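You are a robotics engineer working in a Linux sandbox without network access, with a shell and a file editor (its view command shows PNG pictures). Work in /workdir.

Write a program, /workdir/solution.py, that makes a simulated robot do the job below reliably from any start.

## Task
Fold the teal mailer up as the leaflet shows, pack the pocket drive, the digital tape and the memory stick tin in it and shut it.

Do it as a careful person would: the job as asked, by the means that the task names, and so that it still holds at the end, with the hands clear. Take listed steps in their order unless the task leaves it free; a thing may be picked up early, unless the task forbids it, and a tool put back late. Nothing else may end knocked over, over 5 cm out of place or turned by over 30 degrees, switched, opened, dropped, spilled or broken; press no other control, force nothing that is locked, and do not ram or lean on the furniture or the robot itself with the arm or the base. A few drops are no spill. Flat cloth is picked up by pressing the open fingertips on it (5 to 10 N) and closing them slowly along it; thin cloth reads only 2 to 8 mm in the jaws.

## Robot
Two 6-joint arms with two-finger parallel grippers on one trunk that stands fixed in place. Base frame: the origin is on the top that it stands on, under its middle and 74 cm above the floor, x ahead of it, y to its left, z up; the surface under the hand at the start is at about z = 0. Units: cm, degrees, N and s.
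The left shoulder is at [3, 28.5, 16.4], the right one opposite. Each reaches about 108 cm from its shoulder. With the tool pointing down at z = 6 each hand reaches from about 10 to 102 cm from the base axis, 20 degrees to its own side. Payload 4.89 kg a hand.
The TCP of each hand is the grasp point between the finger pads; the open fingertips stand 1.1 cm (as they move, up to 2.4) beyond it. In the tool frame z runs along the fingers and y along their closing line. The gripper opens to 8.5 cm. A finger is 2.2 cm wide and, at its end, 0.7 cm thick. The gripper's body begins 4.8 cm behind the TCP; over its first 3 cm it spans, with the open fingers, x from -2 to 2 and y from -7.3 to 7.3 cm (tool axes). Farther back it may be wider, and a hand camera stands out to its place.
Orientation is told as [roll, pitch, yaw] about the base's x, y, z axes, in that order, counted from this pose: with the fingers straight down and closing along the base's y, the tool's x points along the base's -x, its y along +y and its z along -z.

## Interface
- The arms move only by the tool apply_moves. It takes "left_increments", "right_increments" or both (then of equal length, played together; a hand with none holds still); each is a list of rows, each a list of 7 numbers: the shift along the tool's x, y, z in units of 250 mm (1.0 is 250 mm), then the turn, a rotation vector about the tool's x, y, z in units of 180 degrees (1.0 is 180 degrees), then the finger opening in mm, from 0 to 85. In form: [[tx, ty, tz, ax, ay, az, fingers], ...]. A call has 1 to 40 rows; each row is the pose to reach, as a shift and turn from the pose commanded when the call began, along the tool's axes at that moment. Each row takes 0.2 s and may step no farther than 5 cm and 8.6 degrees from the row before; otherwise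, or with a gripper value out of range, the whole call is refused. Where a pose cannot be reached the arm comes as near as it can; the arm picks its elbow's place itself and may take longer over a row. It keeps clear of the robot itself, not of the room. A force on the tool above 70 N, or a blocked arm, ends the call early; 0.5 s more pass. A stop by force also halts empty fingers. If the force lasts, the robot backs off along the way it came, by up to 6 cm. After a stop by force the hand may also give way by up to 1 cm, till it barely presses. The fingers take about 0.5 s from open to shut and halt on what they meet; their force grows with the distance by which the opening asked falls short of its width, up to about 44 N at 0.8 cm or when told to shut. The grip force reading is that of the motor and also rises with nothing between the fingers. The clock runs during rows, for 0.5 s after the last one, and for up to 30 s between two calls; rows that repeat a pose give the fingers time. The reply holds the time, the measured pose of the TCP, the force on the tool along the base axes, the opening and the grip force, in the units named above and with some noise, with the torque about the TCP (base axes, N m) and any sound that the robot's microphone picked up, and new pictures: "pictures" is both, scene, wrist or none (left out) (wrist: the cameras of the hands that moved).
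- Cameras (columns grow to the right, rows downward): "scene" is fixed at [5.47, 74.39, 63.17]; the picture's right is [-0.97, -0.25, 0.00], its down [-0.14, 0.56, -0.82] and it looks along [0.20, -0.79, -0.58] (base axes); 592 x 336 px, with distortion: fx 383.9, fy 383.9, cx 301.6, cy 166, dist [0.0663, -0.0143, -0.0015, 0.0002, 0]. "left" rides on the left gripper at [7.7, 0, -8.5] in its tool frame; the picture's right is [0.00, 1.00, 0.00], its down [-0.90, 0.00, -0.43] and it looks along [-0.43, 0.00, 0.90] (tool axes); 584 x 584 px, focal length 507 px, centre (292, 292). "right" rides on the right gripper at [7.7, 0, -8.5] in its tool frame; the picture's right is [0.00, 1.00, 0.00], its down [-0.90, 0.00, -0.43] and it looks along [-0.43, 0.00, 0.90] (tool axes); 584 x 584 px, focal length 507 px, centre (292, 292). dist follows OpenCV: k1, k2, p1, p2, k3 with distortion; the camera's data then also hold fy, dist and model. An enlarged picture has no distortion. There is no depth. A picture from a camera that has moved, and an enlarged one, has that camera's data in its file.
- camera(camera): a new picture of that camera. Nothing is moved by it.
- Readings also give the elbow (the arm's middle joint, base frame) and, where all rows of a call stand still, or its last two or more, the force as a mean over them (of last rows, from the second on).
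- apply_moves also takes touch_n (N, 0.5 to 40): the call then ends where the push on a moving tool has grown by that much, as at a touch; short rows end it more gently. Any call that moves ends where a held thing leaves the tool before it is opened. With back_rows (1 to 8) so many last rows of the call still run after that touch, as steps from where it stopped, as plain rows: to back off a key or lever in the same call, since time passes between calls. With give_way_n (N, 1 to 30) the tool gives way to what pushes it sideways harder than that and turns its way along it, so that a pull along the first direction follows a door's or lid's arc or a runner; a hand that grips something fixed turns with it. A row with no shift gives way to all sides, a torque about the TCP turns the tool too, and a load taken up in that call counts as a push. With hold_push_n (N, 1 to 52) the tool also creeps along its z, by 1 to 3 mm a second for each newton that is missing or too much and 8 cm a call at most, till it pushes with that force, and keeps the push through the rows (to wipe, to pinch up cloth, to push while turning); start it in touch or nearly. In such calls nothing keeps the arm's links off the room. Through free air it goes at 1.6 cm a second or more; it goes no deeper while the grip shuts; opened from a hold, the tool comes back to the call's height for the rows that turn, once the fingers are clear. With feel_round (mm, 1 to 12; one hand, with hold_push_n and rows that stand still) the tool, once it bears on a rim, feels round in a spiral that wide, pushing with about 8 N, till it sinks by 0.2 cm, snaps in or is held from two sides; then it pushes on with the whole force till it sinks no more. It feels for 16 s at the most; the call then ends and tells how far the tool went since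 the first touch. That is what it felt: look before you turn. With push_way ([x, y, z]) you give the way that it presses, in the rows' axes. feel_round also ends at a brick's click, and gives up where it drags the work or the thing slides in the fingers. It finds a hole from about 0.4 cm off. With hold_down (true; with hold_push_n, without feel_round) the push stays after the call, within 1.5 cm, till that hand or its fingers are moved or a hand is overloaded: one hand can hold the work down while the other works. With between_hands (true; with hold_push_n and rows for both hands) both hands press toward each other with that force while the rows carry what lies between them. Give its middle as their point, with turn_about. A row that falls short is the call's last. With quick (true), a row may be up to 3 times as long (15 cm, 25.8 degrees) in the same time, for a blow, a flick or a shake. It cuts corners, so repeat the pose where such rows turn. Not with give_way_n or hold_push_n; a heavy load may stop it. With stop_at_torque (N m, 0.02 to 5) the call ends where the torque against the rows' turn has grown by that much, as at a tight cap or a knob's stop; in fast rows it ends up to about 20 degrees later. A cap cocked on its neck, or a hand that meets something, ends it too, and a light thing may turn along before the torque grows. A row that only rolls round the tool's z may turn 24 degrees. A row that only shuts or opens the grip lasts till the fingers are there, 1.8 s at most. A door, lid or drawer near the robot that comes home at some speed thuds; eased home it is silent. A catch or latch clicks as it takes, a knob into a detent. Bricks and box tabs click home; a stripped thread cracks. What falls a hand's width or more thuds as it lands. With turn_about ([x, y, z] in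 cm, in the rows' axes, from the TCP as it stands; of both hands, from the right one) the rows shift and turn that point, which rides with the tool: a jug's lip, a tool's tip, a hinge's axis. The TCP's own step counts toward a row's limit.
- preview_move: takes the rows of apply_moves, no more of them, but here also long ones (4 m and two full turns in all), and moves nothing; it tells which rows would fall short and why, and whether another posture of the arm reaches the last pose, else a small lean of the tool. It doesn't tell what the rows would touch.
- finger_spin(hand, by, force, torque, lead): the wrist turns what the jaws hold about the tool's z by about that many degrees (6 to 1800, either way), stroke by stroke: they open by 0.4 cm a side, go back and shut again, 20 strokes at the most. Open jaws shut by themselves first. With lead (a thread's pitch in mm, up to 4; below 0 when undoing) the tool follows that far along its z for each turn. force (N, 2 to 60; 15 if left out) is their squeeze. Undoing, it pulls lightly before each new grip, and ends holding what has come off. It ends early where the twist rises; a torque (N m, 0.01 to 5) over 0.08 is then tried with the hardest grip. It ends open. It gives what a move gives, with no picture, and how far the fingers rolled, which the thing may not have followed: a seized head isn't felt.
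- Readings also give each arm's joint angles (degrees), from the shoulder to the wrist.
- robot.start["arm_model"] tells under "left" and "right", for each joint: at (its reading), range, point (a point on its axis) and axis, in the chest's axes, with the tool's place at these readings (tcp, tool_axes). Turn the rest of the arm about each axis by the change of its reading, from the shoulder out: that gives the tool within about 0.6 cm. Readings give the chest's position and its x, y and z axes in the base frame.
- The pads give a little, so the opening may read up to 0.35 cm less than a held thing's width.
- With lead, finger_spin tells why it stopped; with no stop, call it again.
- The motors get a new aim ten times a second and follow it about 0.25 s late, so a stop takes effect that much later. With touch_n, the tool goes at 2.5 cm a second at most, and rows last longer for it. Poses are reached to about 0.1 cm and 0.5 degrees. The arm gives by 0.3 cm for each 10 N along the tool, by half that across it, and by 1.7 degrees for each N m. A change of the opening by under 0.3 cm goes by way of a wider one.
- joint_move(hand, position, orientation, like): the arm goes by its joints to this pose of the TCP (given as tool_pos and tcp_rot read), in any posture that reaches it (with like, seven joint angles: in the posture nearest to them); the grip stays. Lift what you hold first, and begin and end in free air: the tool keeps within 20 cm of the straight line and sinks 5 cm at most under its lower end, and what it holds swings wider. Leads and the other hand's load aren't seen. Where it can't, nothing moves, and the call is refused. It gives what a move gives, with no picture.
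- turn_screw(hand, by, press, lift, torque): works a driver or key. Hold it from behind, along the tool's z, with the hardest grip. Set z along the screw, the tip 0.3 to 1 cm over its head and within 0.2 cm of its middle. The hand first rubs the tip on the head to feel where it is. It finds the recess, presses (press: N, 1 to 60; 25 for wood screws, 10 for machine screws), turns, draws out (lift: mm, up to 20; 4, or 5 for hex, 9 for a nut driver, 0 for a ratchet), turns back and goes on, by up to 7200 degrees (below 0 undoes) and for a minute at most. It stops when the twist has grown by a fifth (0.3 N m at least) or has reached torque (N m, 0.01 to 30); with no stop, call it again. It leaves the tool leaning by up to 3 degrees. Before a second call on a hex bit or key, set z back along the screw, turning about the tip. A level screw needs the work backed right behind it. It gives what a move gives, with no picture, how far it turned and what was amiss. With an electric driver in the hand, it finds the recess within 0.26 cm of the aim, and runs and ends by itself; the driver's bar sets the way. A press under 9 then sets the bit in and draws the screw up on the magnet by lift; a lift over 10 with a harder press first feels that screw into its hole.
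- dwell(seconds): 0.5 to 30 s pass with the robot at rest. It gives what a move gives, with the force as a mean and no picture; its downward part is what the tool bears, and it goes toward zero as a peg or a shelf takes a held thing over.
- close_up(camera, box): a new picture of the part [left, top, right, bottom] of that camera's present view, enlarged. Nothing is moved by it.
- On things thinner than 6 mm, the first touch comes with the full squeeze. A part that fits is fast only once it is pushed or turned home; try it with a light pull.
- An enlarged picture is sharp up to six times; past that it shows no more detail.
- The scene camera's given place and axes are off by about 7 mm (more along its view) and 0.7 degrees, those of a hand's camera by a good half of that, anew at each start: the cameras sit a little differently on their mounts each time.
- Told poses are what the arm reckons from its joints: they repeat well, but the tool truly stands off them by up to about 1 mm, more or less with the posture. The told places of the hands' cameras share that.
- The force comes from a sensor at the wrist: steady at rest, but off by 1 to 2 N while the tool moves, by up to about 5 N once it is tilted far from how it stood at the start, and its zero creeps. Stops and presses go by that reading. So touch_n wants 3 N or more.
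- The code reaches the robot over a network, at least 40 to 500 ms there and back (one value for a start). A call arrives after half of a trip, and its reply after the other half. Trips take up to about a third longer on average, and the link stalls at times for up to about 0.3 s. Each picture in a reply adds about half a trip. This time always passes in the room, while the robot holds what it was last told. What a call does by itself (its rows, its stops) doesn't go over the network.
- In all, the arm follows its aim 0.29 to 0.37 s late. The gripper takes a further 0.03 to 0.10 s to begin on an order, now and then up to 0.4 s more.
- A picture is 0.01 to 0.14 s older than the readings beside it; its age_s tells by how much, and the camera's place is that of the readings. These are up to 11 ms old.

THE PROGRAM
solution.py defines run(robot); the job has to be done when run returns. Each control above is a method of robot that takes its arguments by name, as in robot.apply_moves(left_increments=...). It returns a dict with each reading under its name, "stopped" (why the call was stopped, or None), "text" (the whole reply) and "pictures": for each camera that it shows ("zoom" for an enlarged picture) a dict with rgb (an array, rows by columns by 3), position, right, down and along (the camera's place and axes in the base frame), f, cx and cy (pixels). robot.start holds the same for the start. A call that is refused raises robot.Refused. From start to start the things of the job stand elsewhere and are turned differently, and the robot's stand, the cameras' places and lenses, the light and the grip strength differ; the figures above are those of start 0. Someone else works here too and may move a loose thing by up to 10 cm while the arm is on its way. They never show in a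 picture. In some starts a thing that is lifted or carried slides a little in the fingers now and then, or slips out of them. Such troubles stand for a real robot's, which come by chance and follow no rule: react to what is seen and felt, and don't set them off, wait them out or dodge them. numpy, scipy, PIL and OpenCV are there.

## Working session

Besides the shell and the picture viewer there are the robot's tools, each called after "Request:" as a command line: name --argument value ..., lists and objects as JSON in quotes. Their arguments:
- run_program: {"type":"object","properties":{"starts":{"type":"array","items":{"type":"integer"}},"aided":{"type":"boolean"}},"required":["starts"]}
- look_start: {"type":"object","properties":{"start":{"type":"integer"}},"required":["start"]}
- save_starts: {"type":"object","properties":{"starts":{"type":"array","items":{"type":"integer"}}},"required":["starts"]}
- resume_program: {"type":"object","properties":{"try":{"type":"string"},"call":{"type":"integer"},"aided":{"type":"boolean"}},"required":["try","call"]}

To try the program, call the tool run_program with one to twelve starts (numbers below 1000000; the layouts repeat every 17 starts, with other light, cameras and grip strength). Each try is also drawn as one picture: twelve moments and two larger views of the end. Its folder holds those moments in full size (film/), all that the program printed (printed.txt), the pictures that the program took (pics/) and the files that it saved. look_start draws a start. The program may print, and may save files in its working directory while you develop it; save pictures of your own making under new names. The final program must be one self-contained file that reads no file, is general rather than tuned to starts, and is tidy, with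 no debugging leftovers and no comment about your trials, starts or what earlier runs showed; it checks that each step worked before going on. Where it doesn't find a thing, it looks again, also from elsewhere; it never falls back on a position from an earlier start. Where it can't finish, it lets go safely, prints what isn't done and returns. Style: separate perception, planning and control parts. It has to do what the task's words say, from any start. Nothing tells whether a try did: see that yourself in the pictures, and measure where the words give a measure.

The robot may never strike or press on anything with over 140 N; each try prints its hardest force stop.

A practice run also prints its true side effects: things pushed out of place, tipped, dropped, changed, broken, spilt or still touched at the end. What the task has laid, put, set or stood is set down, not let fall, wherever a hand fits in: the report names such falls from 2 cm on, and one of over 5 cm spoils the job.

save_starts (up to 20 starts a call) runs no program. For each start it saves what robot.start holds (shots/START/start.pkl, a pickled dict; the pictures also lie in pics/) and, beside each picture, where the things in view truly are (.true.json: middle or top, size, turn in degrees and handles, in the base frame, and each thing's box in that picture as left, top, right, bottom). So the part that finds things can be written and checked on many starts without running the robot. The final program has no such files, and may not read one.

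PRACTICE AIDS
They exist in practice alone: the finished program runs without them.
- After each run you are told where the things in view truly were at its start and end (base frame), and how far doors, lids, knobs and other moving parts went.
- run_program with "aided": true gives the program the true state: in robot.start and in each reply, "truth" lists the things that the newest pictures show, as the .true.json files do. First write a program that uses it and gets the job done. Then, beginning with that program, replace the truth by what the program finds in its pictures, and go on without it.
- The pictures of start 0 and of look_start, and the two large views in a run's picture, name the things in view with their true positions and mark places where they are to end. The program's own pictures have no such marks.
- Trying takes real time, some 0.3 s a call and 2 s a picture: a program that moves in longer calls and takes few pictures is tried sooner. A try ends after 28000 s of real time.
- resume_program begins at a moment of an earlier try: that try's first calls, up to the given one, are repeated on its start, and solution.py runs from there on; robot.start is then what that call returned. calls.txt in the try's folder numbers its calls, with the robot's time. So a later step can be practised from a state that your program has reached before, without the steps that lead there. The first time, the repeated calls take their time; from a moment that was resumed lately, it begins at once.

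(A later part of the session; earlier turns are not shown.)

```bash
cd /workdir && cat src/20_perception.py
```

```text
# ======================================================================================
# Perception
# ======================================================================================

class View:
    """A picture of a hand's camera. `mount` is how far that camera sits off its told place
    (turn and shift in its own axes); `blockers` are balls round the robot's own parts."""

    def __init__(self, picture, hand, mount, blockers):
        self.hand, self.mount = hand, mount
        self.told_axes = np.array([picture['right'], picture['down'], picture['along']], float).T
        self.told_place = np.array(picture['position'], float)
        self.focal, self.centre = picture['f'], np.array([picture['cx'], picture['cy']]) - 0.5
        self.rgb = cv2.GaussianBlur(np.asarray(picture['rgb'], np.float32), (0, 0), 0.8)
        red, green, blue = cv2.split(self.rgb + 4)
        self.teal = (green > 1.3 * red) & (green > 0.92 * blue)
        self.patches = ndimage.label(self.teal)[0]
        self.greenness = green - red
        hidden = np.zeros(red.shape, np.uint8)
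        depths = (blockers[:, :3] - self.place) @ self.axes[:, 2]
        for ball, depth in zip(blockers, depths):
            if depth > 1.5 * ball[3]:
                fill(hidden, self.project(ball[:3] + 1.15 * ball[3] * BALL_SKIN))
        self.seen = (hidden == 0) | self.teal

    @property
    def axes(self):
        return self.told_axes @ turn(self.mount[:3], 1.0)

    @property
    def place(self):
        return self.told_place + self.told_axes @ self.mount[3:]

    def project(self, points):
        local = (points - self.place) @ self.axes
        return self.centre + self.focal * local[..., :2] / np.maximum(local[..., 2:], 1.0)


BALL_SKIN = np.array([d / np.linalg.norm(d) for d in itertools.product((-1, 0, 1), repeat=3) if any(d)])


def fill(mask, pixels, value=1):
    corners = np.round(np.clip(pixels, -2e4, 2e4) * 16).astype(np.int32)
    cv2.fillConvexPoly(mask, cv2.convexHull(corners), value, shift=4)


def sample(image, pixels):
    """The image's values at these pixels; 0 outside it."""
    return ndimage.map_coordinates(np.asarray(image, np.float32), [pixels[..., 1], pixels[..., 0]], order=1)


def from_above(view, image, grid):
    """The image as it would lie on the points of `grid`."""
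    return cv2.remap(np.asarray(image, np.float32), view.project(grid).astype(np.float32), None, cv2.INTER_LINEAR)


def rim_samples():
    """Points along each panel's rim when flat: the panel's number, the point, the way out."""
    rows = []
    for number, (_, _, _, outline) in enumerate(PANELS.values()):
        for a, b in zip(outline, np.roll(outline, -1, 0)):
            length = np.linalg.norm(b - a)
            out = np.cross(b - a, UP) / length
            out *= np.sign(out @ (a - outline.mean(0)))
            count = int(length / 0.8)
            rows += [(number, *(a + (b - a) * (k + 1) / (count + 1)), *out) for k in range(count)]
    rows = np.array(rows)
    return rows[:, 0].astype(int), rows[:, 1:4], rows[:, 4:]


RIM_PANEL, RIM_POINT, RIM_OUT = rim_samples()


class Mailer:
    """Where the mailer lies and how its creases stand."""

    def __init__(self, frame, folds, placed=None):
        self.frame, self.folds, self.placed = frame, dict(folds), placed or panel_placements(folds)
        self.rots = frame.rot @ np.array([self.placed[name][0] for name in PANELS])
        self.shifts = frame.to_base([self.placed[name][1] for name in PANELS])

    def moved(self, frame):
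        return Mailer(frame, self.folds, self.placed)

    def place(self, panels, points):
        return np.einsum('nij,nj->ni', self.rots[panels], points) + self.shifts[panels]

    def facing(self, view):
        """For each panel, the step from its middle layer to the face that the view sees."""
        return np.sign(np.sum((view.place - self.shifts) * self.rots[:, :, 2], 1))[:, None] * UP * CARD / 2

    def silhouette(self, view, step=1):
        mask = np.zeros(view.teal[::step, ::step].shape, np.uint8)
        corners = [(outline + face) @ rot.T + shift
                   for (*_, outline), face, rot, shift in zip(PANELS.values(), self.facing(view), self.rots, self.shifts)]
        pixels = view.project(np.vstack(corners)) / step
        for polygon in np.split(pixels, np.cumsum([len(c) for c in corners])[:-1]):
            fill(mask, polygon)
        return mask > 0


def overlap(mailer, views, step=4):
    """How well the model's silhouettes match the teal patches that they touch, from 0 to 1."""
    both = either = 0
    for view in views:
        model, patches = mailer.silhouette(view, step) & view.seen[::step, ::step], view.patches[::step, ::step]
        sizes = np.bincount(patches.ravel())
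        covered = np.bincount(patches[model], minlength=len(sizes))
        both, either = both + covered[1:].sum(), either + covered[0] + sizes[1:][covered[1:] > 0].sum()
    return both / max(either, 1)


def match_edges(mailer, view, reach):
    """Pairs points of the model's silhouette with the nearest teal edge within `reach` cm."""
    points = RIM_POINT + mailer.facing(view)[RIM_PANEL]
    world = mailer.place(RIM_PANEL, points)
    pixels = view.project(world)
    along = view.project(mailer.place(RIM_PANEL, points + 0.1 * np.cross(RIM_OUT, UP))) - pixels
    outward = view.project(mailer.place(RIM_PANEL, points + 0.1 * RIM_OUT)) - pixels
    normals = along[:, ::-1] * (1, -1) / np.maximum(np.linalg.norm(along, axis=1, keepdims=True), 1e-9)
    normals *= np.where(np.sum(normals * outward, 1, keepdims=True) < 0, -1, 1)
    scale = view.focal / np.linalg.norm(world - view.place, axis=1, keepdims=True)
    open_ground = view.seen & ~mailer.silhouette(view)
    rim = np.all([sample(open_ground, pixels + normals * np.maximum(2.5, way * scale)) > 0.9 for way in (0.2, 0.7)], 0)
    ways = np.linspace(-reach, reach, 41)
    lines = pixels[:, None] + ways[:, None] * (normals * scale)[:, None]
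    inner, outer = lines - 1.5 * normals[:, None], lines + 1.5 * normals[:, None]
    crossing = (sample(view.teal, 2 * inner - lines) > 0.5) & (sample(view.seen & ~view.teal, 2 * outer - lines) > 0.5)
    drop = np.maximum(sample(view.greenness, inner) - sample(view.greenness, outer), 0) * crossing
    best = np.argmax(drop * (1 - 0.5 * np.abs(ways) / reach), 1)
    found = rim & (drop.max(1) > 0)
    targets = lines[np.arange(len(lines)), best]
    return RIM_PANEL[found], points[found], targets[found], (normals / scale)[found]


def refine(mailer, views, loose=None, calibrate=False, reaches=(1.6, 0.8, 0.4)):
    """Fits the mailer's place to the edges of its silhouettes, with the creases in `loose`
    ({name: likely error}) and, if asked, the mounts of the cameras."""
    loose = loose or {}
    mounts = list({view.hand: view.mount for view in views}.values()) if calibrate else []
    prior = np.r_[mailer.frame.xy, mailer.frame.yaw, [mailer.folds.get(name, 0.0) for name in loose], np.zeros(6 * len(mounts))]
    spread = np.r_[5, 5, 10, list(loose.values()), [0.4, 0.4, 0.4, 0.4, 0.4, 0.7] * len(mounts)]
    values = np.concatenate([prior[:3 + len(loose)], *mounts])

    def build(values):
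        for mount, error in zip(mounts, values[3 + len(loose):].reshape(-1, 6)):
            mount[:] = error
        return Mailer(Frame(*values[:3]), {**mailer.folds, **dict(zip(loose, values[3:]))})

    def misfit(values, pairs):
        model = build(values)
        gaps = [np.sum((view.project(model.place(panels, points)) - targets) * normals, 1)
                for view, (panels, points, targets, normals) in zip(views, pairs)]
        gaps = np.concatenate(gaps) / 0.08
        return np.r_[0.4 * np.sign(gaps) * np.sqrt(np.log1p(gaps ** 2)), (values - prior) / spread]

    for reach in reaches:
        pairs = [match_edges(build(values), view, reach) for view in views]
        values = optimize.least_squares(misfit, values, args=(pairs,), x_scale=spread, max_nfev=12).x
    return build(values)


def search_mailer(views, folds):
    """The mailer's rough place, wherever it lies in the pictures; None if there is no teal."""
    view = max(views, key=lambda view: view.teal.sum())
    if not view.teal.any():
        return None
    row, column = ndimage.center_of_mass(view.patches == np.argmax(np.bincount(view.patches[view.teal])))
    ray = view.axes @ [*(([column, row] - view.centre) / view.focal), 1.0]
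    middle = (view.place - ray * view.place[2] / ray[2])[:2]
    shape = Mailer(BASE, folds)

    def climb(place, stride):
        score = overlap(shape.moved(Frame(*place)), views, 8)
        while True:
            tries = [place + sign * step for step in np.diag([1, 1, 3]) * stride for sign in (-1, 1)]
            scores = [overlap(shape.moved(Frame(*tried)), views, 8) for tried in tries]
            if max(scores) <= score:
                return score, place
            score, place = max(scores), tries[np.argmax(scores)]

    found = [(0, np.array([*(middle - 4 * heading(yaw + 90)), yaw])) for yaw in range(0, 360, 30)]
    for stride, keep in ((4, 5), (2, 2), (0.7, 1)):
        found = sorted((climb(place, stride) for _, place in found), key=lambda result: -result[0])[:keep]
    return shape.moved(Frame(*found[0][1]))


def track_mailer(views, mailer, expected):
    """Fits the mailer near its last place, or failing that anywhere, with its folds somewhere on their way to `expected`."""
    shapes = [{**mailer.folds, **{name: part * fold + (1 - part) * mailer.folds.get(name, 0) for name, fold in expected.items()}}
              for part in np.linspace(1, 0, 9 if expected else 1)]
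    loose = dict.fromkeys(shapes[0], 10)

    def best(fits):
        return max(fits, key=lambda fit: overlap(fit, views))

    def settle(frame):
        return refine(best(Mailer(frame, folds) for folds in shapes), views, loose)

    fits = [settle(mailer.frame)]
    for folds in shapes[::8]:
        rough = overlap(best(fits), views) < 0.82 and search_mailer(views, folds)
        if rough:
            fits.append(settle(rough.frame))
    return best(fits)


def search_item(view, name, top, middle, span, yaws, cell):
    """The best match for an item's outline and label at the height `top`: its score and frame."""
    length, width, _ = ITEMS[name]
    ticks = np.arange(-span - length / 2, span + length / 2, cell)
    grid = np.stack([*np.meshgrid(ticks, ticks), np.full((len(ticks),) * 2, top)], -1)
    red, green, blue = cv2.split(view.rgb + 4)
    is_blue, is_red = blue > 1.4 * red, red / green > 1.25 * np.maximum(green / blue, 1) ** 1.5
    colour = {'pocket drive': is_blue * 2.2 - 0.8, 'digital tape': is_red * 2.2 - 0.8}.get(name, -2.0 * (is_blue | is_red))
    layers = np.dstack([np.log(view.rgb + 12), colour - 2.0 * view.teal])
    layers[[0, -1]] = layers[:, [0, -1]] = np.nan
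    best = (-np.inf, None)
    for yaw in yaws:
        frame = Frame(*middle, yaw)
        above = from_above(view, layers, frame.to_base(grid))
        smooth = cv2.GaussianBlur(above[..., :3], (0, 0), 0.1 / cell)
        slopes = [np.nan_to_num(np.abs(np.gradient(smooth, cell, axis=axis)).sum(2)) for axis in (1, 0)]
        score = np.minimum(cv2.blur(np.nan_to_num(above[..., 3]), (round(width / cell), round(length / cell))), 0)
        for share in ((1, 1), LABEL_SHARE):
            size = np.array([width * share[1], length * share[0]]) / cell
            for k in (0, 1):
                edge = np.maximum(slopes[k] - slopes[1 - k], 0)
                side = ndimage.uniform_filter1d(edge / (edge + 1.5), round(size[1 - k]), axis=k)
                score += (np.roll(side, round(size[k] / 2), 1 - k) + np.roll(side, -round(size[k] / 2), 1 - k)) / 8
        score[np.abs(grid[..., :2]).max(2) > span] = -1
        if score.max() > best[0]:
            best = (score.max(), Frame(*frame.to_base(grid.reshape(-1, 3)[score.argmax()])[:2], yaw))
    return best


def find_item(views, name, floor, middle, span):
    """The frame of an item (v along its length) that lies within `span` of `middle`, or None."""
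    top = floor + ITEMS[name][2]
    rough = [(*search_item(view, name, top, middle, span, range(0, 180, 6), 0.25), view) for view in views]
    _, frame, view = max(rough, key=lambda result: result[0])
    score, frame = search_item(view, name, top, frame.xy, 1, frame.yaw + np.arange(-4, 5), 0.06)
    return frame if score > 0.4 else None


class Table:
    """A map of the table: where it is bare, where it ends, and how high things on it may be."""
    CELL = 0.5
    LEVELS = (0, 2.5, 6.5, 11, 18, 27)
    CORNER = np.array([-25.0, -70.0])
    GRID = np.stack(np.meshgrid(np.arange(-25, 90, CELL), np.arange(-70, 70, CELL), [0.0], indexing='ij'), -1)[:, :, 0]

    def __init__(self, views, mailer, items):
        bare = np.any([from_above(view, self._bare(view, mailer), self.GRID) > 0.5 for view in views], 0)
        top = np.zeros(bare.shape, np.uint8)
        fill(top, np.argwhere(bare)[:, ::-1])
        from_feet, from_post = self._distance_from(ARM_FEET), self._distance_from(POST)
        things = ndimage.binary_opening((top > 0) & ~bare & (from_feet > 2) & (from_post > 2), iterations=5)
        things = ndimage.binary_dilation(things, iterations=4, mask=~bare)
        things = things[tuple(ndimage.distance_transform_edt(top == 0, return_indices=True)[1])]
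        heights = things * np.maximum(1.7 * self._distance(~things), 6.5)
        for item in items:
            heights[things & np.all(np.abs(item.from_base(self.GRID)[..., :2]) < (8, 11), axis=2)] = 2.5
        self.flat_room = np.minimum(self._distance(things) - 0.5, from_feet)
        self.low_room = np.minimum(self.flat_room, self._distance_from(POST[:1]))
        self.support = self._distance(top == 0)
        self.room_below = np.dstack([self._distance(heights > level) for level in self.LEVELS[:-1]])

    @staticmethod
    def _bare(view, mailer):
        """The smooth, evenly coloured ground round the mailer, and the mailer itself."""
        card = mailer.silhouette(view)
        ring = ndimage.binary_dilation(card, iterations=20) & ~ndimage.binary_dilation(card, iterations=8) & view.seen
        if not ring.any():
            return card
        tones = np.log(cv2.GaussianBlur(view.rgb, (0, 0), 1.3) + 12)
        tint = np.diff(tones, axis=2)
        plain = view.seen & (np.hypot(*np.gradient(tones.mean(2))) < 0.02)
        plain &= np.abs(tint - np.median(tint[ring], 0)).sum(2) < 0.13
        patches, _ = ndimage.label(ndimage.binary_erosion(plain, iterations=3, border_value=1))
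        borders = np.bincount(patches[ring], minlength=patches.max() + 1)
        return ndimage.binary_dilation(card | (patches > 0) & (borders[patches] > 0.06 * ring.sum()), iterations=6)

    def _distance(self, mask):
        if not mask.any():
            return np.full(mask.shape, 99.0)
        return self.CELL * (ndimage.distance_transform_edt(~mask) - ndimage.distance_transform_edt(mask))

    def _distance_from(self, balls):
        return np.min(np.linalg.norm(self.GRID[:, :, None, :2] - balls[:, :2], axis=3) - balls[:, 3], 2)

    def read(self, layer, points):
        cells = np.clip(np.round((points[..., :2] - self.CORNER) / self.CELL).astype(int), 0, np.array(layer.shape[:2]) - 1)
        return layer[cells[..., 0], cells[..., 1]]
```

```bash
cd /workdir && cat src/30_planning.py; cat dev/hooks.py; cat dev/brief.sh dev/lg.sh dev/sv.py
```

```text
# ======================================================================================
# Planning
# ======================================================================================

LEAST_ROOM, ENOUGH_ROOM, AMPLE_ROOM = -0.3, 0.3, 2.0
NOMINAL = Frame(0, 0, -90)


class Rehearsal:
    """Stands in for the hands, and only notes the poses that a step takes them through."""

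    def __init__(self, step, *variant):
        self.aim, self.moments, self.clicks = {}, [], 0
        step(self, NOMINAL, *variant)

    def move(self, paths, **_):
        marks = lambda pose: np.array([pose.tip, pose.tip + pose.rot @ (8, 0, -HAND_LENGTH)])
        for hand, path in paths.items():
            for pose in path:
                self.aim[hand], other = pose, self.aim.get(OTHER[hand])
                if not any(h == hand and o is other and np.abs(marks(p) - marks(pose)).max() < 1.2 for h, p, o in self.moments):
                    self.moments.append((hand, pose, other))

    def knead(self, hand, waypoints):
        self.move({hand: waypoints})

    def at(self, hand):
        return self.aim[hand]

    def ignore(self, *_):
        return 1

    travel = move
    before_touch = expect = feel = force = grip = loaded = press_down = wait = width = ignore


def carried(points, places):
    """Points given about the nominal frame, for the mailer at each of the places (x, y, yaw)."""
    turned = np.exp(1j * np.radians(places[:, 2:] - NOMINAL.yaw)) * (points[:, 0] + 1j * points[:, 1])
    return np.stack(np.broadcast_arrays(turned.real + places[:, :1], turned.imag + places[:, 1:2], points[:, 2]), -1)


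def gap(first, second):
    """The least distance between two sets of balls, for each row of sets."""
    a, b = first[..., :3], second[..., :3]
    squares = np.sum(a * a, -1)[..., None] + np.sum(b * b, -1)[..., None, :] - 2 * a @ np.swapaxes(b, -1, -2)
    return (np.sqrt(np.abs(squares)) - first[..., 3:] - second[..., None, :, 3]).min((-1, -2), initial=99)


def as_balls(points):
    return np.concatenate([points, np.zeros(points.shape[:-1] + (1,))], -1)


def card_points(folds):
    return Mailer(NOMINAL, folds).place(RIM_PANEL, RIM_POINT)


def thinned(points):
    """The outermost point in each cube of 4 cm."""
    points = points[np.argsort(-np.linalg.norm(points[:, :2], axis=1))]
    return points[np.unique(np.floor(points / 4), axis=0, return_index=True)[1]]


def carried_arm(hand, pose, places):
    rots = Rotation.from_rotvec(np.radians(places[:, 2:] - NOMINAL.yaw) * UP).as_matrix() @ pose.rot
    return arm_balls(hand, carried(pose.tip[None], places)[:, 0], rots, np.full(len(places), pose.grip))


def watching_arm(hand, places):
    pose = watching(hand, BASE.xy)
    return arm_balls(hand, lookout(hand, places), np.tile(pose.rot, (len(places), 1, 1)), np.full(len(places), pose.grip))


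def wrist_room(places, hand, pose):
    """How far the wrist is from being too near to its shoulder, or too far from it."""
    wrist = carried(pose.tip[None] - HAND_LENGTH * pose.rot[:, 2], places)[:, 0] - SHOULDER[hand]
    reach = np.linalg.norm(wrist, axis=1)
    return np.min([reach - 28.5, 80 - reach, np.linalg.norm(wrist[:, :2], axis=1) - 19,
                   (175 - np.abs(wrap(pose.yaw + places[:, 2] - NOMINAL.yaw - MIDDLE_YAW[hand]))) / 4], 0)


def hand_room(table, places, hand, pose, other=None, card=np.zeros((0, 3))):
    """How much room an arm has to spare, to its own limits and to all that is about it."""
    balls, swing, roll = carried_arm(hand, pose, places)
    yaw = wrap(pose.yaw + places[:, 2] - NOMINAL.yaw, MIDDLE_YAW[hand])
    lower = balls[:, :WRIST_BALL + 2]
    rooms = [wrist_room(places, hand, pose), (168 - np.abs(wrap(roll, swing - yaw))) / 4, gap(lower, ARM_FEET),
             gap(balls, POST), gap(balls[:, WRIST_BALL + 1:], as_balls(carried(card, places)))]
    away = np.hypot(np.maximum(table.read(table.room_below, lower), 0), np.maximum(lower[..., 2:3] - table.LEVELS[1:], 0))
    rooms.append((away - lower[..., 3:]).min((1, 2)))
    if pose.tip[2] < 0.7:
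        rooms.append(table.read(table.support, balls[:, 0]) - 2)
    other_arm = carried_arm(OTHER[hand], other, places) if other else watching_arm(OTHER[hand], places)
    rooms.append(gap(balls, other_arm[0]) + (1 if other else -1))
    return np.min(rooms, 0)


def card_room(table, places, shapes):
    """How much room the card has while it goes through these sets of folds. What stays flat
    slides under the post's foot, and what stays low passes under the shoulders."""
    points = np.array([card_points(folds) for folds in shapes])
    rooms = [table.read(table.support, places) - 9,
             gap(as_balls(carried(thinned(points[points[..., 2] > 8]), places)), np.vstack([POST, SHOULDER_SWEEPS]))]
    for room, height in ((table.flat_room, -1), (table.low_room, 0.5)):
        footprint = points[:, points[..., 2].max(0) > height].reshape(-1, 3) * (1, 1, 0)
        rooms.append(table.read(room, carried(thinned(footprint), places)).min(1, initial=99))
    return np.min(rooms, 0)


def step_room(table, places, rehearsal, shapes):
    """The least room that the card and the arms have through a whole step, for each place."""
    card = card_points(shapes[0])
    card = thinned(card[card[:, 2] > 18])
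    tests = [lambda some, moment=moment: wrist_room(some, *moment[:2]) for moment in rehearsal.moments]
    tests.append(lambda some: card_room(table, some, shapes))
    tests += [lambda some, moment=moment: hand_room(table, some, *moment, card)
              for first in range(7) for moment in rehearsal.moments[::-1][first::7]]
    room = np.full(len(places), 99.0)
    for test in tests:
        alive = np.flatnonzero(room > LEAST_ROOM)
        if len(alive):
            room[alive] = np.minimum(room[alive], test(places[alive]))
    return room


def stage_rooms(table, places, stage, before):
    """The room for each variant of a stage (rows) at each place (columns)."""
    shapes = [before] + [{**before, **stage.folds, **folds} for folds in ({}, *stage.on_the_way)]
    return np.array([step_room(table, places, Rehearsal(stage.step, *variant), shapes) for variant in stage.variants])


def room_in_place(table, mailer, stage):
    return stage_rooms(table, np.array([[*mailer.frame.xy, mailer.frame.yaw]]), stage, mailer.folds)[:, 0]


def next_stop(frame, route, stride=5.0):
    """The farthest place along the route that the card can be taken to in one stroke."""
    marks = np.array([(8, 16, 0), (-8, 16, 0), (0, -3, 0)])
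    ways = np.array([np.linalg.norm(place.to_base(marks) - frame.to_base(marks), axis=1).max() for place in route])
    number = np.flatnonzero(ways <= ways.min() + stride)[-1]
    part, place = stride / max(ways[number], stride), route[number]
    return Frame(*(frame.xy + part * (place.xy - frame.xy)), frame.yaw + part * wrap(place.yaw - frame.yaw))


class Roadmap:
    """The cheapest ways to slide the mailer from where it is to each place of a grid."""
    STRIDE = np.array([1.5, 1.5, 6.0])
    TICKS = (np.arange(10, 52, 1.5), np.arange(-27, 28, 1.5), np.arange(0, 360, 6.0))
    PLACES = np.stack(np.meshgrid(*TICKS, indexing='ij'), -1).reshape(-1, 3)

    def __init__(self, frame, tolls):
        self.start = np.array([*frame.xy, frame.yaw])
        numbers = np.arange(len(self.PLACES)).reshape([len(ticks) for ticks in self.TICKS])
        steps = [step for step in itertools.product((-1, 0, 1), repeat=3) if step > (0, 0, 0)]
        tails = np.tile(numbers[1:-1, 1:-1].ravel(), len(steps))
        heads = np.concatenate([np.roll(numbers, step, (0, 1, 2))[1:-1, 1:-1].ravel() for step in steps])
        lengths = np.repeat(np.linalg.norm(np.array(steps) * (1.5, 1.5, 2), axis=1), len(tails) // len(steps))
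        graph = sparse.csr_matrix((lengths * (tolls[tails] + tolls[heads]) / 2, (tails, heads)), shape=(numbers.size,) * 2)
        origin = np.argmin(np.abs(wrap(self.PLACES - self.start) / self.STRIDE).sum(1))
        self.costs, self.parents = csgraph.dijkstra(graph, False, origin, return_predecessors=True)

    def route(self, goal):
        numbers = [goal]
        while self.parents[numbers[0]] >= 0:
            numbers.insert(0, self.parents[numbers[0]])
        places = np.vstack([self.start, self.PLACES[numbers]])
        places[:, 2] = np.degrees(np.unwrap(np.radians(places[:, 2])))
        return [Frame(*place) for place in (*ndimage.gaussian_filter1d(places, 1.0, axis=0, mode='nearest'), places[-1])]


def plan_move(table, mailer, stage, later):
    """The hand and the route that bring the mailer to where a stage can be done, and if possible
    the later ones too. The hand is None while there is no wall to hold."""
    folds, places = mailer.folds, Roadmap.PLACES
    sliding = card_room(table, places, [folds])
    goals = np.flatnonzero(sliding > 0)
    rooms = stage_rooms(table, places[goals], stage, folds)
    roomy = rooms.max(0) > ENOUGH_ROOM
    if not roomy.any():
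        raise Failure('there is no room on the table for it')
    goals, rooms = goals[roomy], rooms[:, roomy]
    penalties = 15 * np.maximum(AMPLE_ROOM - rooms.max(0), 0) ** 2 + 0.25 * np.abs(wrap(places[goals, 2] - NOMINAL.yaw))
    hands = HANDS if folds.get('front', 0) > 60 else [None]
    lasting, reached = np.arange(len(goals)), {**folds, **stage.folds}
    for following in later if hands[0] else ():
        lasting = lasting[stage_rooms(table, places[goals[lasting]], following, reached).max(0) > 0.8]
        penalties[lasting] -= 40
        reached.update(following.folds)
    options, passable = [], sliding > -3
    for hand in hands:
        tolls = np.where(passable, 1 + 3 * np.maximum(AMPLE_ROOM - sliding, 0) ** 2, 1e4)
        if hand:
            tolls[passable] += 30 * np.maximum(1 - hand_room(table, places[passable], hand, handle(hand, NOMINAL)), 0) ** 2
        roadmap = Roadmap(mailer.frame, tolls)
        totals = roadmap.costs[goals] + penalties
        best = np.argmin(totals)
        options.append((totals[best], hand, roadmap.route(goals[best])))
    return min(options, key=lambda option: option[0])[1:]


def plan_pick(table, mailer, item, name):
    """The hand to fetch an item with, the item's frame turned the better way round for it,
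    and the side of the mailer that it is brought in from."""
    card = as_balls(mailer.place(RIM_PANEL, RIM_POINT))
    card, here = card[card[:, 2] > 8], np.array([[0, 0, NOMINAL.yaw]])
    side = 1 if mailer.frame.from_base((*item.xy, 0))[0] > 0 else -1

    def room(hand, frame):
        low, hover = (item_hold(hand, frame, name, z) for z in (1, 7))
        return min(wrist_room(here, hand, low)[0], hand_room(table, here, hand, hover)[0],
                   gap(carried_arm(hand, low, here)[0][0], card), 2) + (SIGN[hand] == side)

    return (*max(itertools.product(HANDS, (item, Frame(*item.xy, item.yaw + 180))), key=lambda option: room(*option)
                 - abs(wrap(option[1].yaw - mailer.frame.yaw)) / 400), side)


# ---------------- dev hooks ----------------
import json as _json, sys as _sys, pickle as _pickle
np.set_printoptions(suppress=True, linewidth=200)
LOG = open('log.txt', 'w')
def log(*a):
    print(*a, file=LOG); LOG.flush()
SH = {'front wall':'F','back wall':'B','lid':'L','tuck flap':'T','left front ear':'lfe','right front ear':'rfe','left back ear':'lbe','right back ear':'rbe','left outer wall':'lo','left wall top':'lt','left inner wall':'li','right outer wall':'ro','right wall top':'rt','right inner wall':'ri','left lid wing':'lw','right lid wing':'rw'}
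TRUTH = {}
SHOWN = {}
def note_truth(r):
    for t in r.get('truth') or []: TRUTH[t['name']] = t
    s = []
    names = [t['name'] for t in r.get('truth') or []]
    if 'teal mailer' in names:
        m = TRUTH['teal mailer']; v = (tuple(m['centre']), m['yaw'], m['tilt'])
        if SHOWN.get('M') != v: s.append(f"M{m['centre']} y{m['yaw']:.0f} t{m['tilt']}"); SHOWN['M'] = v
    for k, v in SH.items():
        if 'teal mailer ' + k in names:
            a = TRUTH['teal mailer ' + k]['now']
            if abs(a - SHOWN.get(v, 0)) >= 1.5: s.append(f"{v}={a:.0f}"); SHOWN[v] = a
    for k in ('pocket drive', 'digital tape', 'memory stick tin'):
        if k in names:
            m = TRUTH[k]; v = (tuple(m['centre']), m['yaw'], m['tilt'])
            if SHOWN.get(k) != v: s.append(f"{k.split()[-1]}{m['centre']} y{m['yaw']:.0f} t{m['tilt']}"); SHOWN[k] = v
    return ' '.join(s)
def true_frame():
    m = TRUTH['teal mailer']
    return Frame(m['centre'][0], m['centre'][1], m['yaw'])
class Spy:
    """Wraps the robot: logs each call; with PEEK adds a scene picture (for the truth)."""
    def __init__(s, robot, peek):
        s._r = robot; s.start = robot.start; s.Refused = robot.Refused; s.peek = peek; s.n = 0
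        log('start', note_truth(robot.start))
    def __getattr__(s, name):
        f = getattr(s._r, name)
        def call(**kw):
            if name == 'apply_moves' and s.peek and 'pictures' not in kw: kw['pictures'] = s.peek
            r = f(**kw); s.n += 1
            fr = _sys._getframe(1); where = []
            while fr and len(where) < 2:
                if fr.f_code.co_name not in ('move', '_play', 'call', '<dictcomp>', '<listcomp>', 'go'): where.append(fr.f_code.co_name)
                fr = fr.f_back
            tru = note_truth(r)
            txt = f"{s.n} {'<'.join(where)} {r.get('t')}"
            if name in ('apply_moves', 'dwell'):
                F = true_frame() if 'teal mailer' in TRUTH else FRAME[0]
                for h in HANDS:
                    if h + '_increments' in kw or np.linalg.norm(r[h + '_contact_force']) > 2:
                        p = Pose.from_reading(r[h + '_tool_pos'], r[h + '_tcp_rot'], 0)
                        txt += f" {h[0].upper() if h + '_increments' in kw else h[0]}"
                        if h + '_increments' in kw: txt += "(%.1f %.1f %.2f) g%.2f " % (*F.from_base(p.tip), r[h + '_grip_width'])
                        txt += "f(%.0f %.0f %.0f)" % tuple(np.array(r[h + '_contact_force']) @ F.rot + 0.0)
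                extra = [l for l in r['text'].split('\n') if not l.startswith(('t:', 'left_', 'right_', 'chest', 'left joints', 'right joints', 'pictures', 'truth')) and 'mean' not in l]
                txt += ' ' + ' '.join(e[:110] for e in extra)
            log(txt.replace('-0 ', '0 ').replace('-0)', '0)'), '|', tru)
            if name == 'camera' and kw['camera'] != 'scene':
                _pickle.dump({'pic': r['pictures'][kw['camera']], 'hand': kw['camera'], 'truth': dict(TRUTH), 'tag': TAG[0], 'mount': MOUNTS[0][kw['camera']].copy(), 'reply': {k: v for k, v in LAST[0].items() if k not in ('pictures', 'truth')}}, open(f'view{s.n:03d}.pkl', 'wb'))
            if name in ('apply_moves', 'dwell'): LAST[0] = r
            return r
        return call
TAG = ['']; MOUNTS = [{h: np.zeros(6) for h in HANDS}]; FRAME = [BASE]; LAST = [{}]
def zoom(robot, P, half=50):
    pic = SCENE[0] = SCENE[0] or robot.camera(camera='scene')['pictures']['scene']
    d = np.array(P) - np.array(pic['position']); z = d @ np.array(pic['along'])
    x = pic['cx'] + pic['f'] * (d @ np.array(pic['right'])) / z; y = pic['cy'] + pic['f'] * (d @ np.array(pic['down'])) / z
    return robot.close_up(camera='scene', box=[max(0, int(x - half * 1.4)), max(0, int(y - half)), min(592, int(x + half * 1.4)), min(336, int(y + half))])
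SCENE = [None]

def begin(robot, peek='scene'):
    robot = Spy(robot, peek); H = Hands(robot); LAST[0] = robot.start
    SCENE[0] = robot.camera(camera='scene')['pictures']['scene']
    for h in HANDS:
        if robot.start[h + '_grip_force'] > 10 or H.width(h) < 0.15: H.aim[h].grip = 0
        if np.linalg.norm(H.force(h)) > 2.5: H.reply = dict(H.reply, stopped=None); H._note_aim(h, H.aim[h], True)
    return robot, H, true_frame()
#!/bin/bash
# brief.sh RUNNUMBER : key lines of each try
cd /workdir; for d in runs/$1_*; do echo "#### $d"; grep -E "${P:-^==|^   [A-Z]|Error|Failure}" $d/log.txt | cut -c1-${W:-170}; done
#!/bin/bash
# lg.sh RUNDIR from to : calls in that range
cd /workdir; awk -v a=$2 -v b=${3:-9999} '{ if ($1 ~ /^[0-9]+$/) n=$1; if (n>=a && n<=b) print }' runs/$1/log.txt | grep -v "^[0-9]* picture<.*| $\|^  File\|^    " | sed -e 's/<<module>//; s/ g0.00//g; s/: the force on the tool changed[^|]*/ /; s/ f(0 0 0)//g; s/ ([a-z]* hand)//; s/  */ /g' | cut -c1-${W:-200}
"""sv.py rundir n1 n2 ... : views with true model and teal mask"""
import sys; sys.path.insert(0,'dev')
from data import *
ims=[];names=[]
for a in sys.argv[1:]:
    if '_' in a: d=a; continue
    v=load(f'runs/{d}/view{int(a.rstrip("m")):03d}.pkl'); M=true_mailer(v); im=draw(v,M if a.endswith('m') else None)
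    if a.endswith('m'):
        s=M.silhouette(v); im[s&~v.teal&v.seen]=(0,0,255); im[~s&v.teal]=(255,0,0)
    ims.append(im); names.append(f'{d} {a} {overlap(M,[v]):.2f}')
sheet(ims,min(3,len(ims)),int(__import__('os').environ.get('W',440)),names=names)
```

```bash
cd /workdir && cat dev/paths.py; ls runs | tail -20; dev/lg.sh 035_start0 20 60 | head -60
```

```text
"""Clearance of all free-air poses of each step against the card before/after."""
import sys; sys.path.insert(0,'dev')
from geo import *
class Rec(Rehearsal):
    def __init__(s,step,ceiling,*v):
        s.aim={h:Pose((0,-20*SIGN[h],42),90*SIGN[h],(0,0),85) for h in HANDS}; s.calls=[]; s.clicks=0; s.ceiling=ceiling; step(s,NOMINAL,*v)
    def move(s,paths,**_):
        for h,path in paths.items():
            rows=[]
            for p in path:
                n=Hands._row_count(s.aim[h],p.but(speed=6)); rows+=[s.aim[h].toward(p,(k+1)/n) for k in range(n)]; s.aim[h]=p
            s.calls.append((h,rows,sys._getframe(1).f_lineno if sys._getframe(1).f_code.co_name not in('travel','knead') else sys._getframe(2).f_lineno))
    travel=Hands.travel
folds={}
stages=TRAY_STAGES+[Stage('pack',reach_in,[('left','pocket drive',-1)],{})]+LID_STAGES
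for st in stages:
    after={**folds,**st.folds}
    if st.name not in('front wall',) and (not sys.argv[1:] or st.name in sys.argv[1:]):
        A,B=card(folds,NOMINAL),card(after,NOMINAL); print(st.name)
        for h,rows,line in Rec(st.step,30 if 'back' in folds else 12,*st.variants[-1]).calls:
            o=[]
            for C in (A,B):
                w=min((clear(p,C)[0]+(tuple(NOMINAL.from_base(p.tip).round(1).tolist()),) for p in rows[::1+len(rows)//40]))
                o.append('%s %s/%s %s'%w)
            print('   ',h[0],line,' || '.join(o))
    folds=after
029_start7
030_start7
031_start7
032_start0
032_start10
032_start13
032_start14
032_start2
032_start3
032_start5
032_start8
033_start13
033_start3
033_start5
034_start0
034_start10
034_start14
035_start0
035_start10
036_start10
20 feel<lift_edge 47.6 L(-6.2 -14.4 0.02) f(-1 0 0) rf(3 7 31) stopped in row 12 | 
21 lift_edge<raise_front_wall 50.8 L(-6.2 -9.0 7.03) f(2 -5 10) rf(3 9 32) | F=77
22 raise_front_wall<fold 59.1 L(-6.1 -2.8 2.90) f(3 -29 21) rf(2 10 31) | M[22.0, 10.4, 0.2] y161 t0 F=149 lfe=-27 rfe=-27
23 wait<raise_front_wall 63.6 lf(-2 -9 7) rf(1 10 31) | M[22.0, 10.3, 0.2] y161 t0 F=156 lfe=-58 rfe=-58
24 raise_front_wall<fold 66.1 L(-6.2 -9.3 11.00) f(0 1 0) rf(1 10 31) | M[22.0, 10.4, 0.2] y161 t0 F=90 lfe=-27
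25 raise_front_wall<fold 68.0 R(-6.0 9.1 9.84) | rfe=-27
26 travel<views_from 71.2 L(1.9 -18.0 42.01) g8.52 f(-1 0 0) R(-11.1 20.0 41.99) g8.52 | 
 LOOK (22.1 10.4 161) err (-0.11 -0.04) -0.5 ov 0.94 F=92 lfe=-28 rfe=-26 0.3s
== 2 fold the back wall call 28 t 71.2
 PLAN back wall right (19.0 9.0 -96) 3.7s
29 travel<take_handle 80.7 R(3.8 -6.8 9.00) g4.63 | 
31 take_handle<slide_by_handle 84.8 R(3.9 -6.1 1.18) g0.29 | M[22.0, 10.4, 0.2] y160 t0
32 slide_by_handle<make_room 90.7 R(3.8 -6.1 1.19) g0.29 | M[19.0, 8.8, 0.2] y-96 t0
33 slide_by_handle<make_room 92.9 R(3.9 -6.2 10.99) g3.00 | 
34 travel<views_from 96.4 L(-19.9 5.0 42.01) g8.52 f(1 1 0) R(20.0 9.1 42.01) g8.52 | 
 LOOK (19.1 8.8 -96) err (-0.04 0.11) -0.0 ov 0.94 F=90 lfe=-28 rfe=-27 0.3s
 ROOM ['left'] 1.5
37 travel<take_handle 100.9 L(-4.1 -6.6 9.11) g4.60 f(1 1 0) | 
39 take_handle<raise_back_wall 105.0 L(-4.1 -6.1 1.26) g0.29 f(0 1 0) | 
40 raise_back_wall<fold 106.3 L(-4.1 -6.0 1.25) g0.29 f(-3 -2 14) | 
41 travel<raise_back_wall 110.5 lf(2 0 7) R(-2.6 33.6 5.97) | M[19.1, 8.8, 0.2] y-96 t0
42 lift_edge<raise_back_wall 112.2 lf(2 0 7) R(-2.5 33.6 0.29) f(0 0 1) | 
43 feel<lift_edge 114.7 R(-2.6 33.6 0.03) f(1 0 1) stopped in row 8 | 
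44 feel<lift_edge 118.5 lf(1 -1 4) R(-2.5 32.8 0.01) f(0 1 0) stopped in row 14 | M[18.9, 8.8, 0.2] y-96 t0
45 lift_edge<raise_back_wall 121.5 lf(0 -8 0) R(-2.6 28.8 6.14) f(0 7 8) | M[18.6, 8.8, 0.2] y-96 t0 T=68
46 raise_back_wall<fold 123.4 R(-2.6 31.0 11.96) | M[18.9, 8.8, 0.2] y-96 t0 T=32
47 travel<press_on 127.5 R(18.4 2.2 9.01) f(0 0 1) | 
48 press_on<raise_back_wall 129.3 R(18.4 2.2 0.60) f(0 0 1) | 
49 press_down<press_on 131.6 R(18.4 2.2 0.52) f(4 -5 29) | 
50 raise_back_wall<fold 136.2 L(-11.1 29.0 0.96) f(1 1 0) rf(4 -5 29) | M[19.0, 8.8, 0.2] y-96 t0
51 raise_back_wall<fold 138.5 L(-8.0 29.1 0.90) f(-2 1 -1) rf(4 -5 29) | M[19.0, 8.8, 0.4] y-96 t1
52 raise_back_wall<fold 143.0 L(-7.0 19.2 14.90) f(1 3 -1) rf(4 -5 29) | M[19.0, 8.8, 0.8] y-96 t4 B=44 L=13 ro=4
53 raise_back_wall<fold 149.4 L(-3.0 4.8 4.92) f(2 1 3) rf(3 -5 29) | M[18.9, 8.8, 0.2] y-96 t0 B=118 L=1 ro=-0
54 raise_back_wall<fold 154.1 L(-3.0 2.6 3.22) f(-3 13 22) rf(4 -5 28) | B=147 lbe=-22 rbe=-22
55 wait<raise_back_wall 158.6 lf(-1 8 13) rf(3 -5 29) | F=85 B=152 L=-2 lbe=-40 rbe=-40
56 raise_back_wall<fold 161.1 L(-2.9 11.2 13.34) f(2 0 0) rf(3 -5 28) | B=88 L=0 lbe=-17 rbe=-17
57 raise_back_wall<fold 162.9 R(18.6 2.1 9.91) f(-1 0 0) | 
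58 travel<views_from 167.8 L(-19.4 5.3 42.38) g8.52 f(1 0 0) R(19.9 9.1 42.02) g8.52 | 
 LOOK (19.0 8.8 -96) err (-0.05 0.07) 0.0 ov 0.89 F=85 lfe=-28 rfe=-28 B=87 L=2 T=29 lbe=-17 rbe=-15 0.2s
== 3 fold the left ears call 60 t 167.8
 PLAN left ears left (37.0 9.0 -96) 4.0s
```

```bash
cd /workdir && cat dev/geo.py; cat dev/data.py; for d in runs/036*; do echo $d; dev/lg.sh $(basename $d) 0 | head -40; done
```

```text
"""Offline clearance between the hand and the card."""
import glob,numpy as np
G={}
for f in sorted(glob.glob('/workdir/src/*.py')): exec(open(f).read(),G)
globals().update(G)
np.set_printoptions(suppress=True,precision=2,linewidth=200)
def _samples(o,step=0.4):
    pts=[]
    for a,b in zip(o,np.roll(o,-1,0)):
        n=int(np.linalg.norm(b-a)/step)+1; pts+=[a+(b-a)*k/n for k in range(n)]
    lo,hi=o.min(0),o.max(0)
    for u in np.arange(lo[0],hi[0],step*1.6):
        for v in np.arange(lo[1],hi[1],step*1.6):
            if cv2.pointPolygonTest(o[:,:2].astype('f'),(u,v),False)>0: pts.append((u,v,CARD/2))
    return np.array(pts)
SAMP={n:_samples(p[3]) for n,p in PANELS.items()}
def box(P,lo,hi):
    d=np.maximum(np.array(lo)-P,P-np.array(hi)); return np.linalg.norm(np.maximum(d,0),axis=1)+np.minimum(d.max(1),0)
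def link(P,a,b,r,hx):
    a,b=np.array(a),np.array(b); q=P[:,1:]-a; t=np.clip(q@(b-a)/((b-a)@(b-a)),0,1); d=np.stack([np.linalg.norm(q-t[:,None]*(b-a),axis=1)-r,abs(P[:,0])-hx],1)
    return np.linalg.norm(np.maximum(d,0),axis=1)+np.minimum(d.max(1),0)
def hand_sdf(pose,P):
    """dict part -> distances; coordinates x, |y|, h above the shut tip"""
    Q=(P-pose.tip)@pose.rot; Q[:,2]*=-1; Q[:,1]=abs(Q[:,1])
    g=pose.grip/20; t=TIP-finger_length(pose.grip); k=g/4.25
    kn=(5.6+0.7*np.sin(k*1.5),8.7+2.3*k)
    parts={'pad':box(Q,(-1.1,g-(0.7 if g==0 else 0),t),(1.1,g+0.65,t+3.8)),
     'backing':box(Q,(-0.8,g,t+0.6),(0.8,g+1.25,t+4.6)),
     'links':np.min([link(Q,(g+0.8,t+4.5),(g+2.6,t+4.9),0.6,1.4),link(Q,(g+2.6,t+4.9),kn,0.7,1.4),link(Q,kn,(3.06,10.7),0.75,1.4),link(Q,(g+0.8,t+4.5),(1.3,10.1),0.6,1.95)],0),
     'body':np.min([box(Q,(-2,-3.0,7.2),(2,3.0,12)),box(Q,(-3,-4.0,10),(3,4.0,13)),np.maximum(np.hypot(Q[:,0],Q[:,1])-4,np.maximum(12-Q[:,2],Q[:,2]-33))],0),
     'backbox':box(Q,(-5.3,-1.6,10.7),(0,1.6,14.4)),'camera':box(Q,(0,-1.8,10.5),(9.8,1.8,14.4))}
    return parts
def card(folds,frame=BASE):
    return {n:frame.to_base(SAMP[n]@r.T+s) for n,(r,s) in panel_placements(folds).items()}
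def clear(pose,pts,skip=(),only=None):
    """(distance, panel, part) list; pad/backing may touch the panels in skip"""
    out=[]
    for n,P in pts.items():
        if only and n not in only: continue
        for part,d in hand_sdf(pose,P).items():
            if n in skip and part in('pad','backing'): continue
            out.append((round(d.min()-CARD/2,2),n,part))
    return sorted(out)
def worst(pose,pts,skip=(),k=3):
    seen=[];o=[]
    for d,n,p in clear(pose,pts,skip):
        if n not in seen: seen.append(n); o.append(f'{n}/{p} {d}')
    return '; '.join(o[:k])
"""Offline access to saved views."""
import glob,pickle,time,sys,numpy as np,cv2
G={}
for f in sorted(glob.glob('/workdir/src/*.py')): exec(compile(open(f).read(),f,'exec'),G)
globals().update({k:v for k,v in G.items() if not k.startswith('__')})
np.set_printoptions(suppress=True,precision=2,linewidth=200)
NAMES={'front':'front wall','back':'back wall','lid':'lid','tuck':'tuck flap'}
for s in ('left','right'):
    NAMES.update({f'{s} front ear':f'{s} front ear',f'{s} back ear':f'{s} back ear',f'{s} wing':f'{s} lid wing',f'{s} outer':f'{s} outer wall',f'{s} top':f'{s} wall top',f'{s} inner':f'{s} inner wall'})
def load(f,mounts=None):
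    d=pickle.load(open(f,'rb')); r=d['reply']; balls=[TRUNK]
    for h in HANDS:
        p=Pose.from_reading(r[h+'_tool_pos'],r[h+'_tcp_rot'],0)
        balls.append(arm_balls(h,p.tip[None],p.rot[None],[min(85,10*r[h+'_grip_width'])])[0][0])
    m=mounts[d['hand']] if mounts else np.array(d.get('mount',np.zeros(6)))
    v=View(d['pic'],d['hand'],m,np.vstack(balls)); v.truth=d['truth']; v.file=f; v.reply=r
    return v
def true_mailer(v):
    m=v.truth['teal mailer']
    return Mailer(Frame(*m['centre'][:2],m['yaw']),{k:v.truth['teal mailer '+n]['now'] for k,n in NAMES.items() if 'teal mailer '+n in v.truth})
def draw(v,mailer=None,gain=1.3):
    im=np.clip(v.rgb[:,:,::-1]*gain,0,255).astype(np.uint8).copy(); im[~v.seen]=im[~v.seen]//2+np.array([60,0,60],np.uint8)
    if mailer:
        for (*_,o),face,rot,sh in zip(PANELS.values(),mailer.facing(v),mailer.rots,mailer.shifts):
            cv2.polylines(im,[np.round(np.clip(v.project((o+face)@rot.T+sh),-2e4,2e4)*16).astype(np.int32)],True,(0,255,255),1,cv2.LINE_AA,4)
    return im
def sheet(ims,cols,w,out='/workdir/tmp/v.png',names=None):
    ims=[cv2.resize(im,(w,w*im.shape[0]//im.shape[1]),interpolation=cv2.INTER_AREA) for im in ims]
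    for im,n in zip(ims,names or []): cv2.putText(im,n,(4,14),0,0.45,(0,255,255))
    ims+=[ims[0]*0]*(-len(ims)%cols)
    cv2.imwrite(out,np.vstack([np.hstack(ims[i:i+cols]) for i in range(0,len(ims),cols)]))
def survey_views(d):
    mounts={h:np.zeros(6) for h in HANDS}
    return [load(f,mounts) for f in sorted(glob.glob(d+'/view*.pkl'))[:6]],mounts
SURVEYS=sorted(glob.glob('/workdir/runs/032_*')+glob.glob('/workdir/runs/014_*'))
runs/036_start10
start M[19.0, -13.5, 0.3] y-60 t1 T=34 rfe=-21 drive[8.8, 25.8, 1.3] y-91 t0 tape[17.4, 25.7, 1.3] y-91 t0 tin[25.8, 25.6, 1.4] y-91 t0
1 begin<run None | 
2 raise_back_wall<run 188.1 L(-7.5 27.9 2.92) f(-2 2 -2) rf(-4 -5 28) | M[19.0, -13.5, 0.8] y-60 t4 B=4 L=4 T=37 rbe=3 ro=3
3 raise_back_wall<run 190.0 L(-7.2 25.5 7.63) f(-2 4 -1) rf(-4 -5 28) | M[19.0, -13.5, 1.0] y-60 t5 B=14 L=12
4 raise_back_wall<run 191.9 L(-7.2 22.5 11.62) f(0 1 -2) rf(-3 -5 28) | M[18.9, -13.5, 0.7] y-60 t3 B=28 L=16
5 raise_back_wall<run 193.6 L(-7.1 18.9 14.69) f(0 1 -3) rf(-6 -4 31) | M[18.9, -13.5, 0.5] y-60 t2 F=89 B=44 T=34
6 raise_back_wall<run 195.2 L(-7.4 15.7 16.98) f(-1 2 -1) rf(-6 -4 31) | M[18.9, -13.5, 0.4] y-60 t1 B=56 L=13 ro=1
7 raise_back_wall<run 196.9 L(-7.5 12.1 18.60) f(0 1 -2) rf(-6 -4 31) | M[18.9, -13.5, 0.3] y-60 t1 B=68
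8 raise_back_wall<run 198.8 L(-7.3 16.8 16.81) f(0 0 -2) rf(-5 -4 31) | M[18.9, -13.5, 0.2] y-60 t0 B=55 L=9
9 raise_back_wall<run 202.1 L(-3.1 19.0 12.57) f(1 0 0) rf(-2 -4 30) | M[18.8, -13.7, 0.2] y-60 t0 B=36 L=22 T=28 rbe=1
10 raise_back_wall<run 203.8 L(-3.1 13.7 15.61) f(1 1 -1) rf(-2 -4 30) | B=54 L=24
11 raise_back_wall<run 205.4 L(-3.2 8.5 16.60) rf(-2 -4 30) | M[18.8, -13.8, 0.2] y-60 t0 B=68 L=31
12 raise_back_wall<run 206.9 L(-3.3 5.2 13.54) f(0 1 0) rf(-2 -4 30) | L=35
13 raise_back_wall<run 208.6 L(-3.2 4.7 8.36) f(1 1 4) rf(-3 -4 30) | B=102 L=25
14 raise_back_wall<run 210.1 L(-3.2 5.0 4.84) f(1 4 6) rf(-2 -4 30) | B=116 L=5 lfe=-21
15 raise_back_wall<run 211.1 L(-3.2 3.8 4.09) f(2 6 3) rf(-2 -4 30) | B=131 L=-16
16 raise_back_wall<run 215.4 L(-3.1 2.8 3.09) f(-6 14 27) rf(-1 -4 30) | M[18.7, -13.9, 0.2] y-59 t0 B=146 L=-32 lbe=-20 rbe=-20
17 wait<wait 219.7 lf(0 8 18) rf(-1 -4 30) | B=150 L=-37 lbe=-34 rbe=-34
18 raise_back_wall<run 220.9 L(-3.2 3.9 3.80) f(1 0 1) rf(-1 -4 30) | B=131 L=-16 lbe=-14 rbe=-14
19 raise_back_wall<run 222.0 L(-3.2 5.5 4.82) rf(-1 -3 30) | B=110 L=-12
20 raise_back_wall<run 223.1 L(-3.1 7.3 5.27) f(0 0 -1) rf(-1 -3 30) | T=24
21 raise_back_wall<run 224.2 L(-3.1 9.2 5.07) rf(-1 -3 30) | B=95
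22 raise_back_wall<run 225.7 L(-3.1 11.3 13.13) f(1 -1 0) rf(-1 -3 30) | B=86
```

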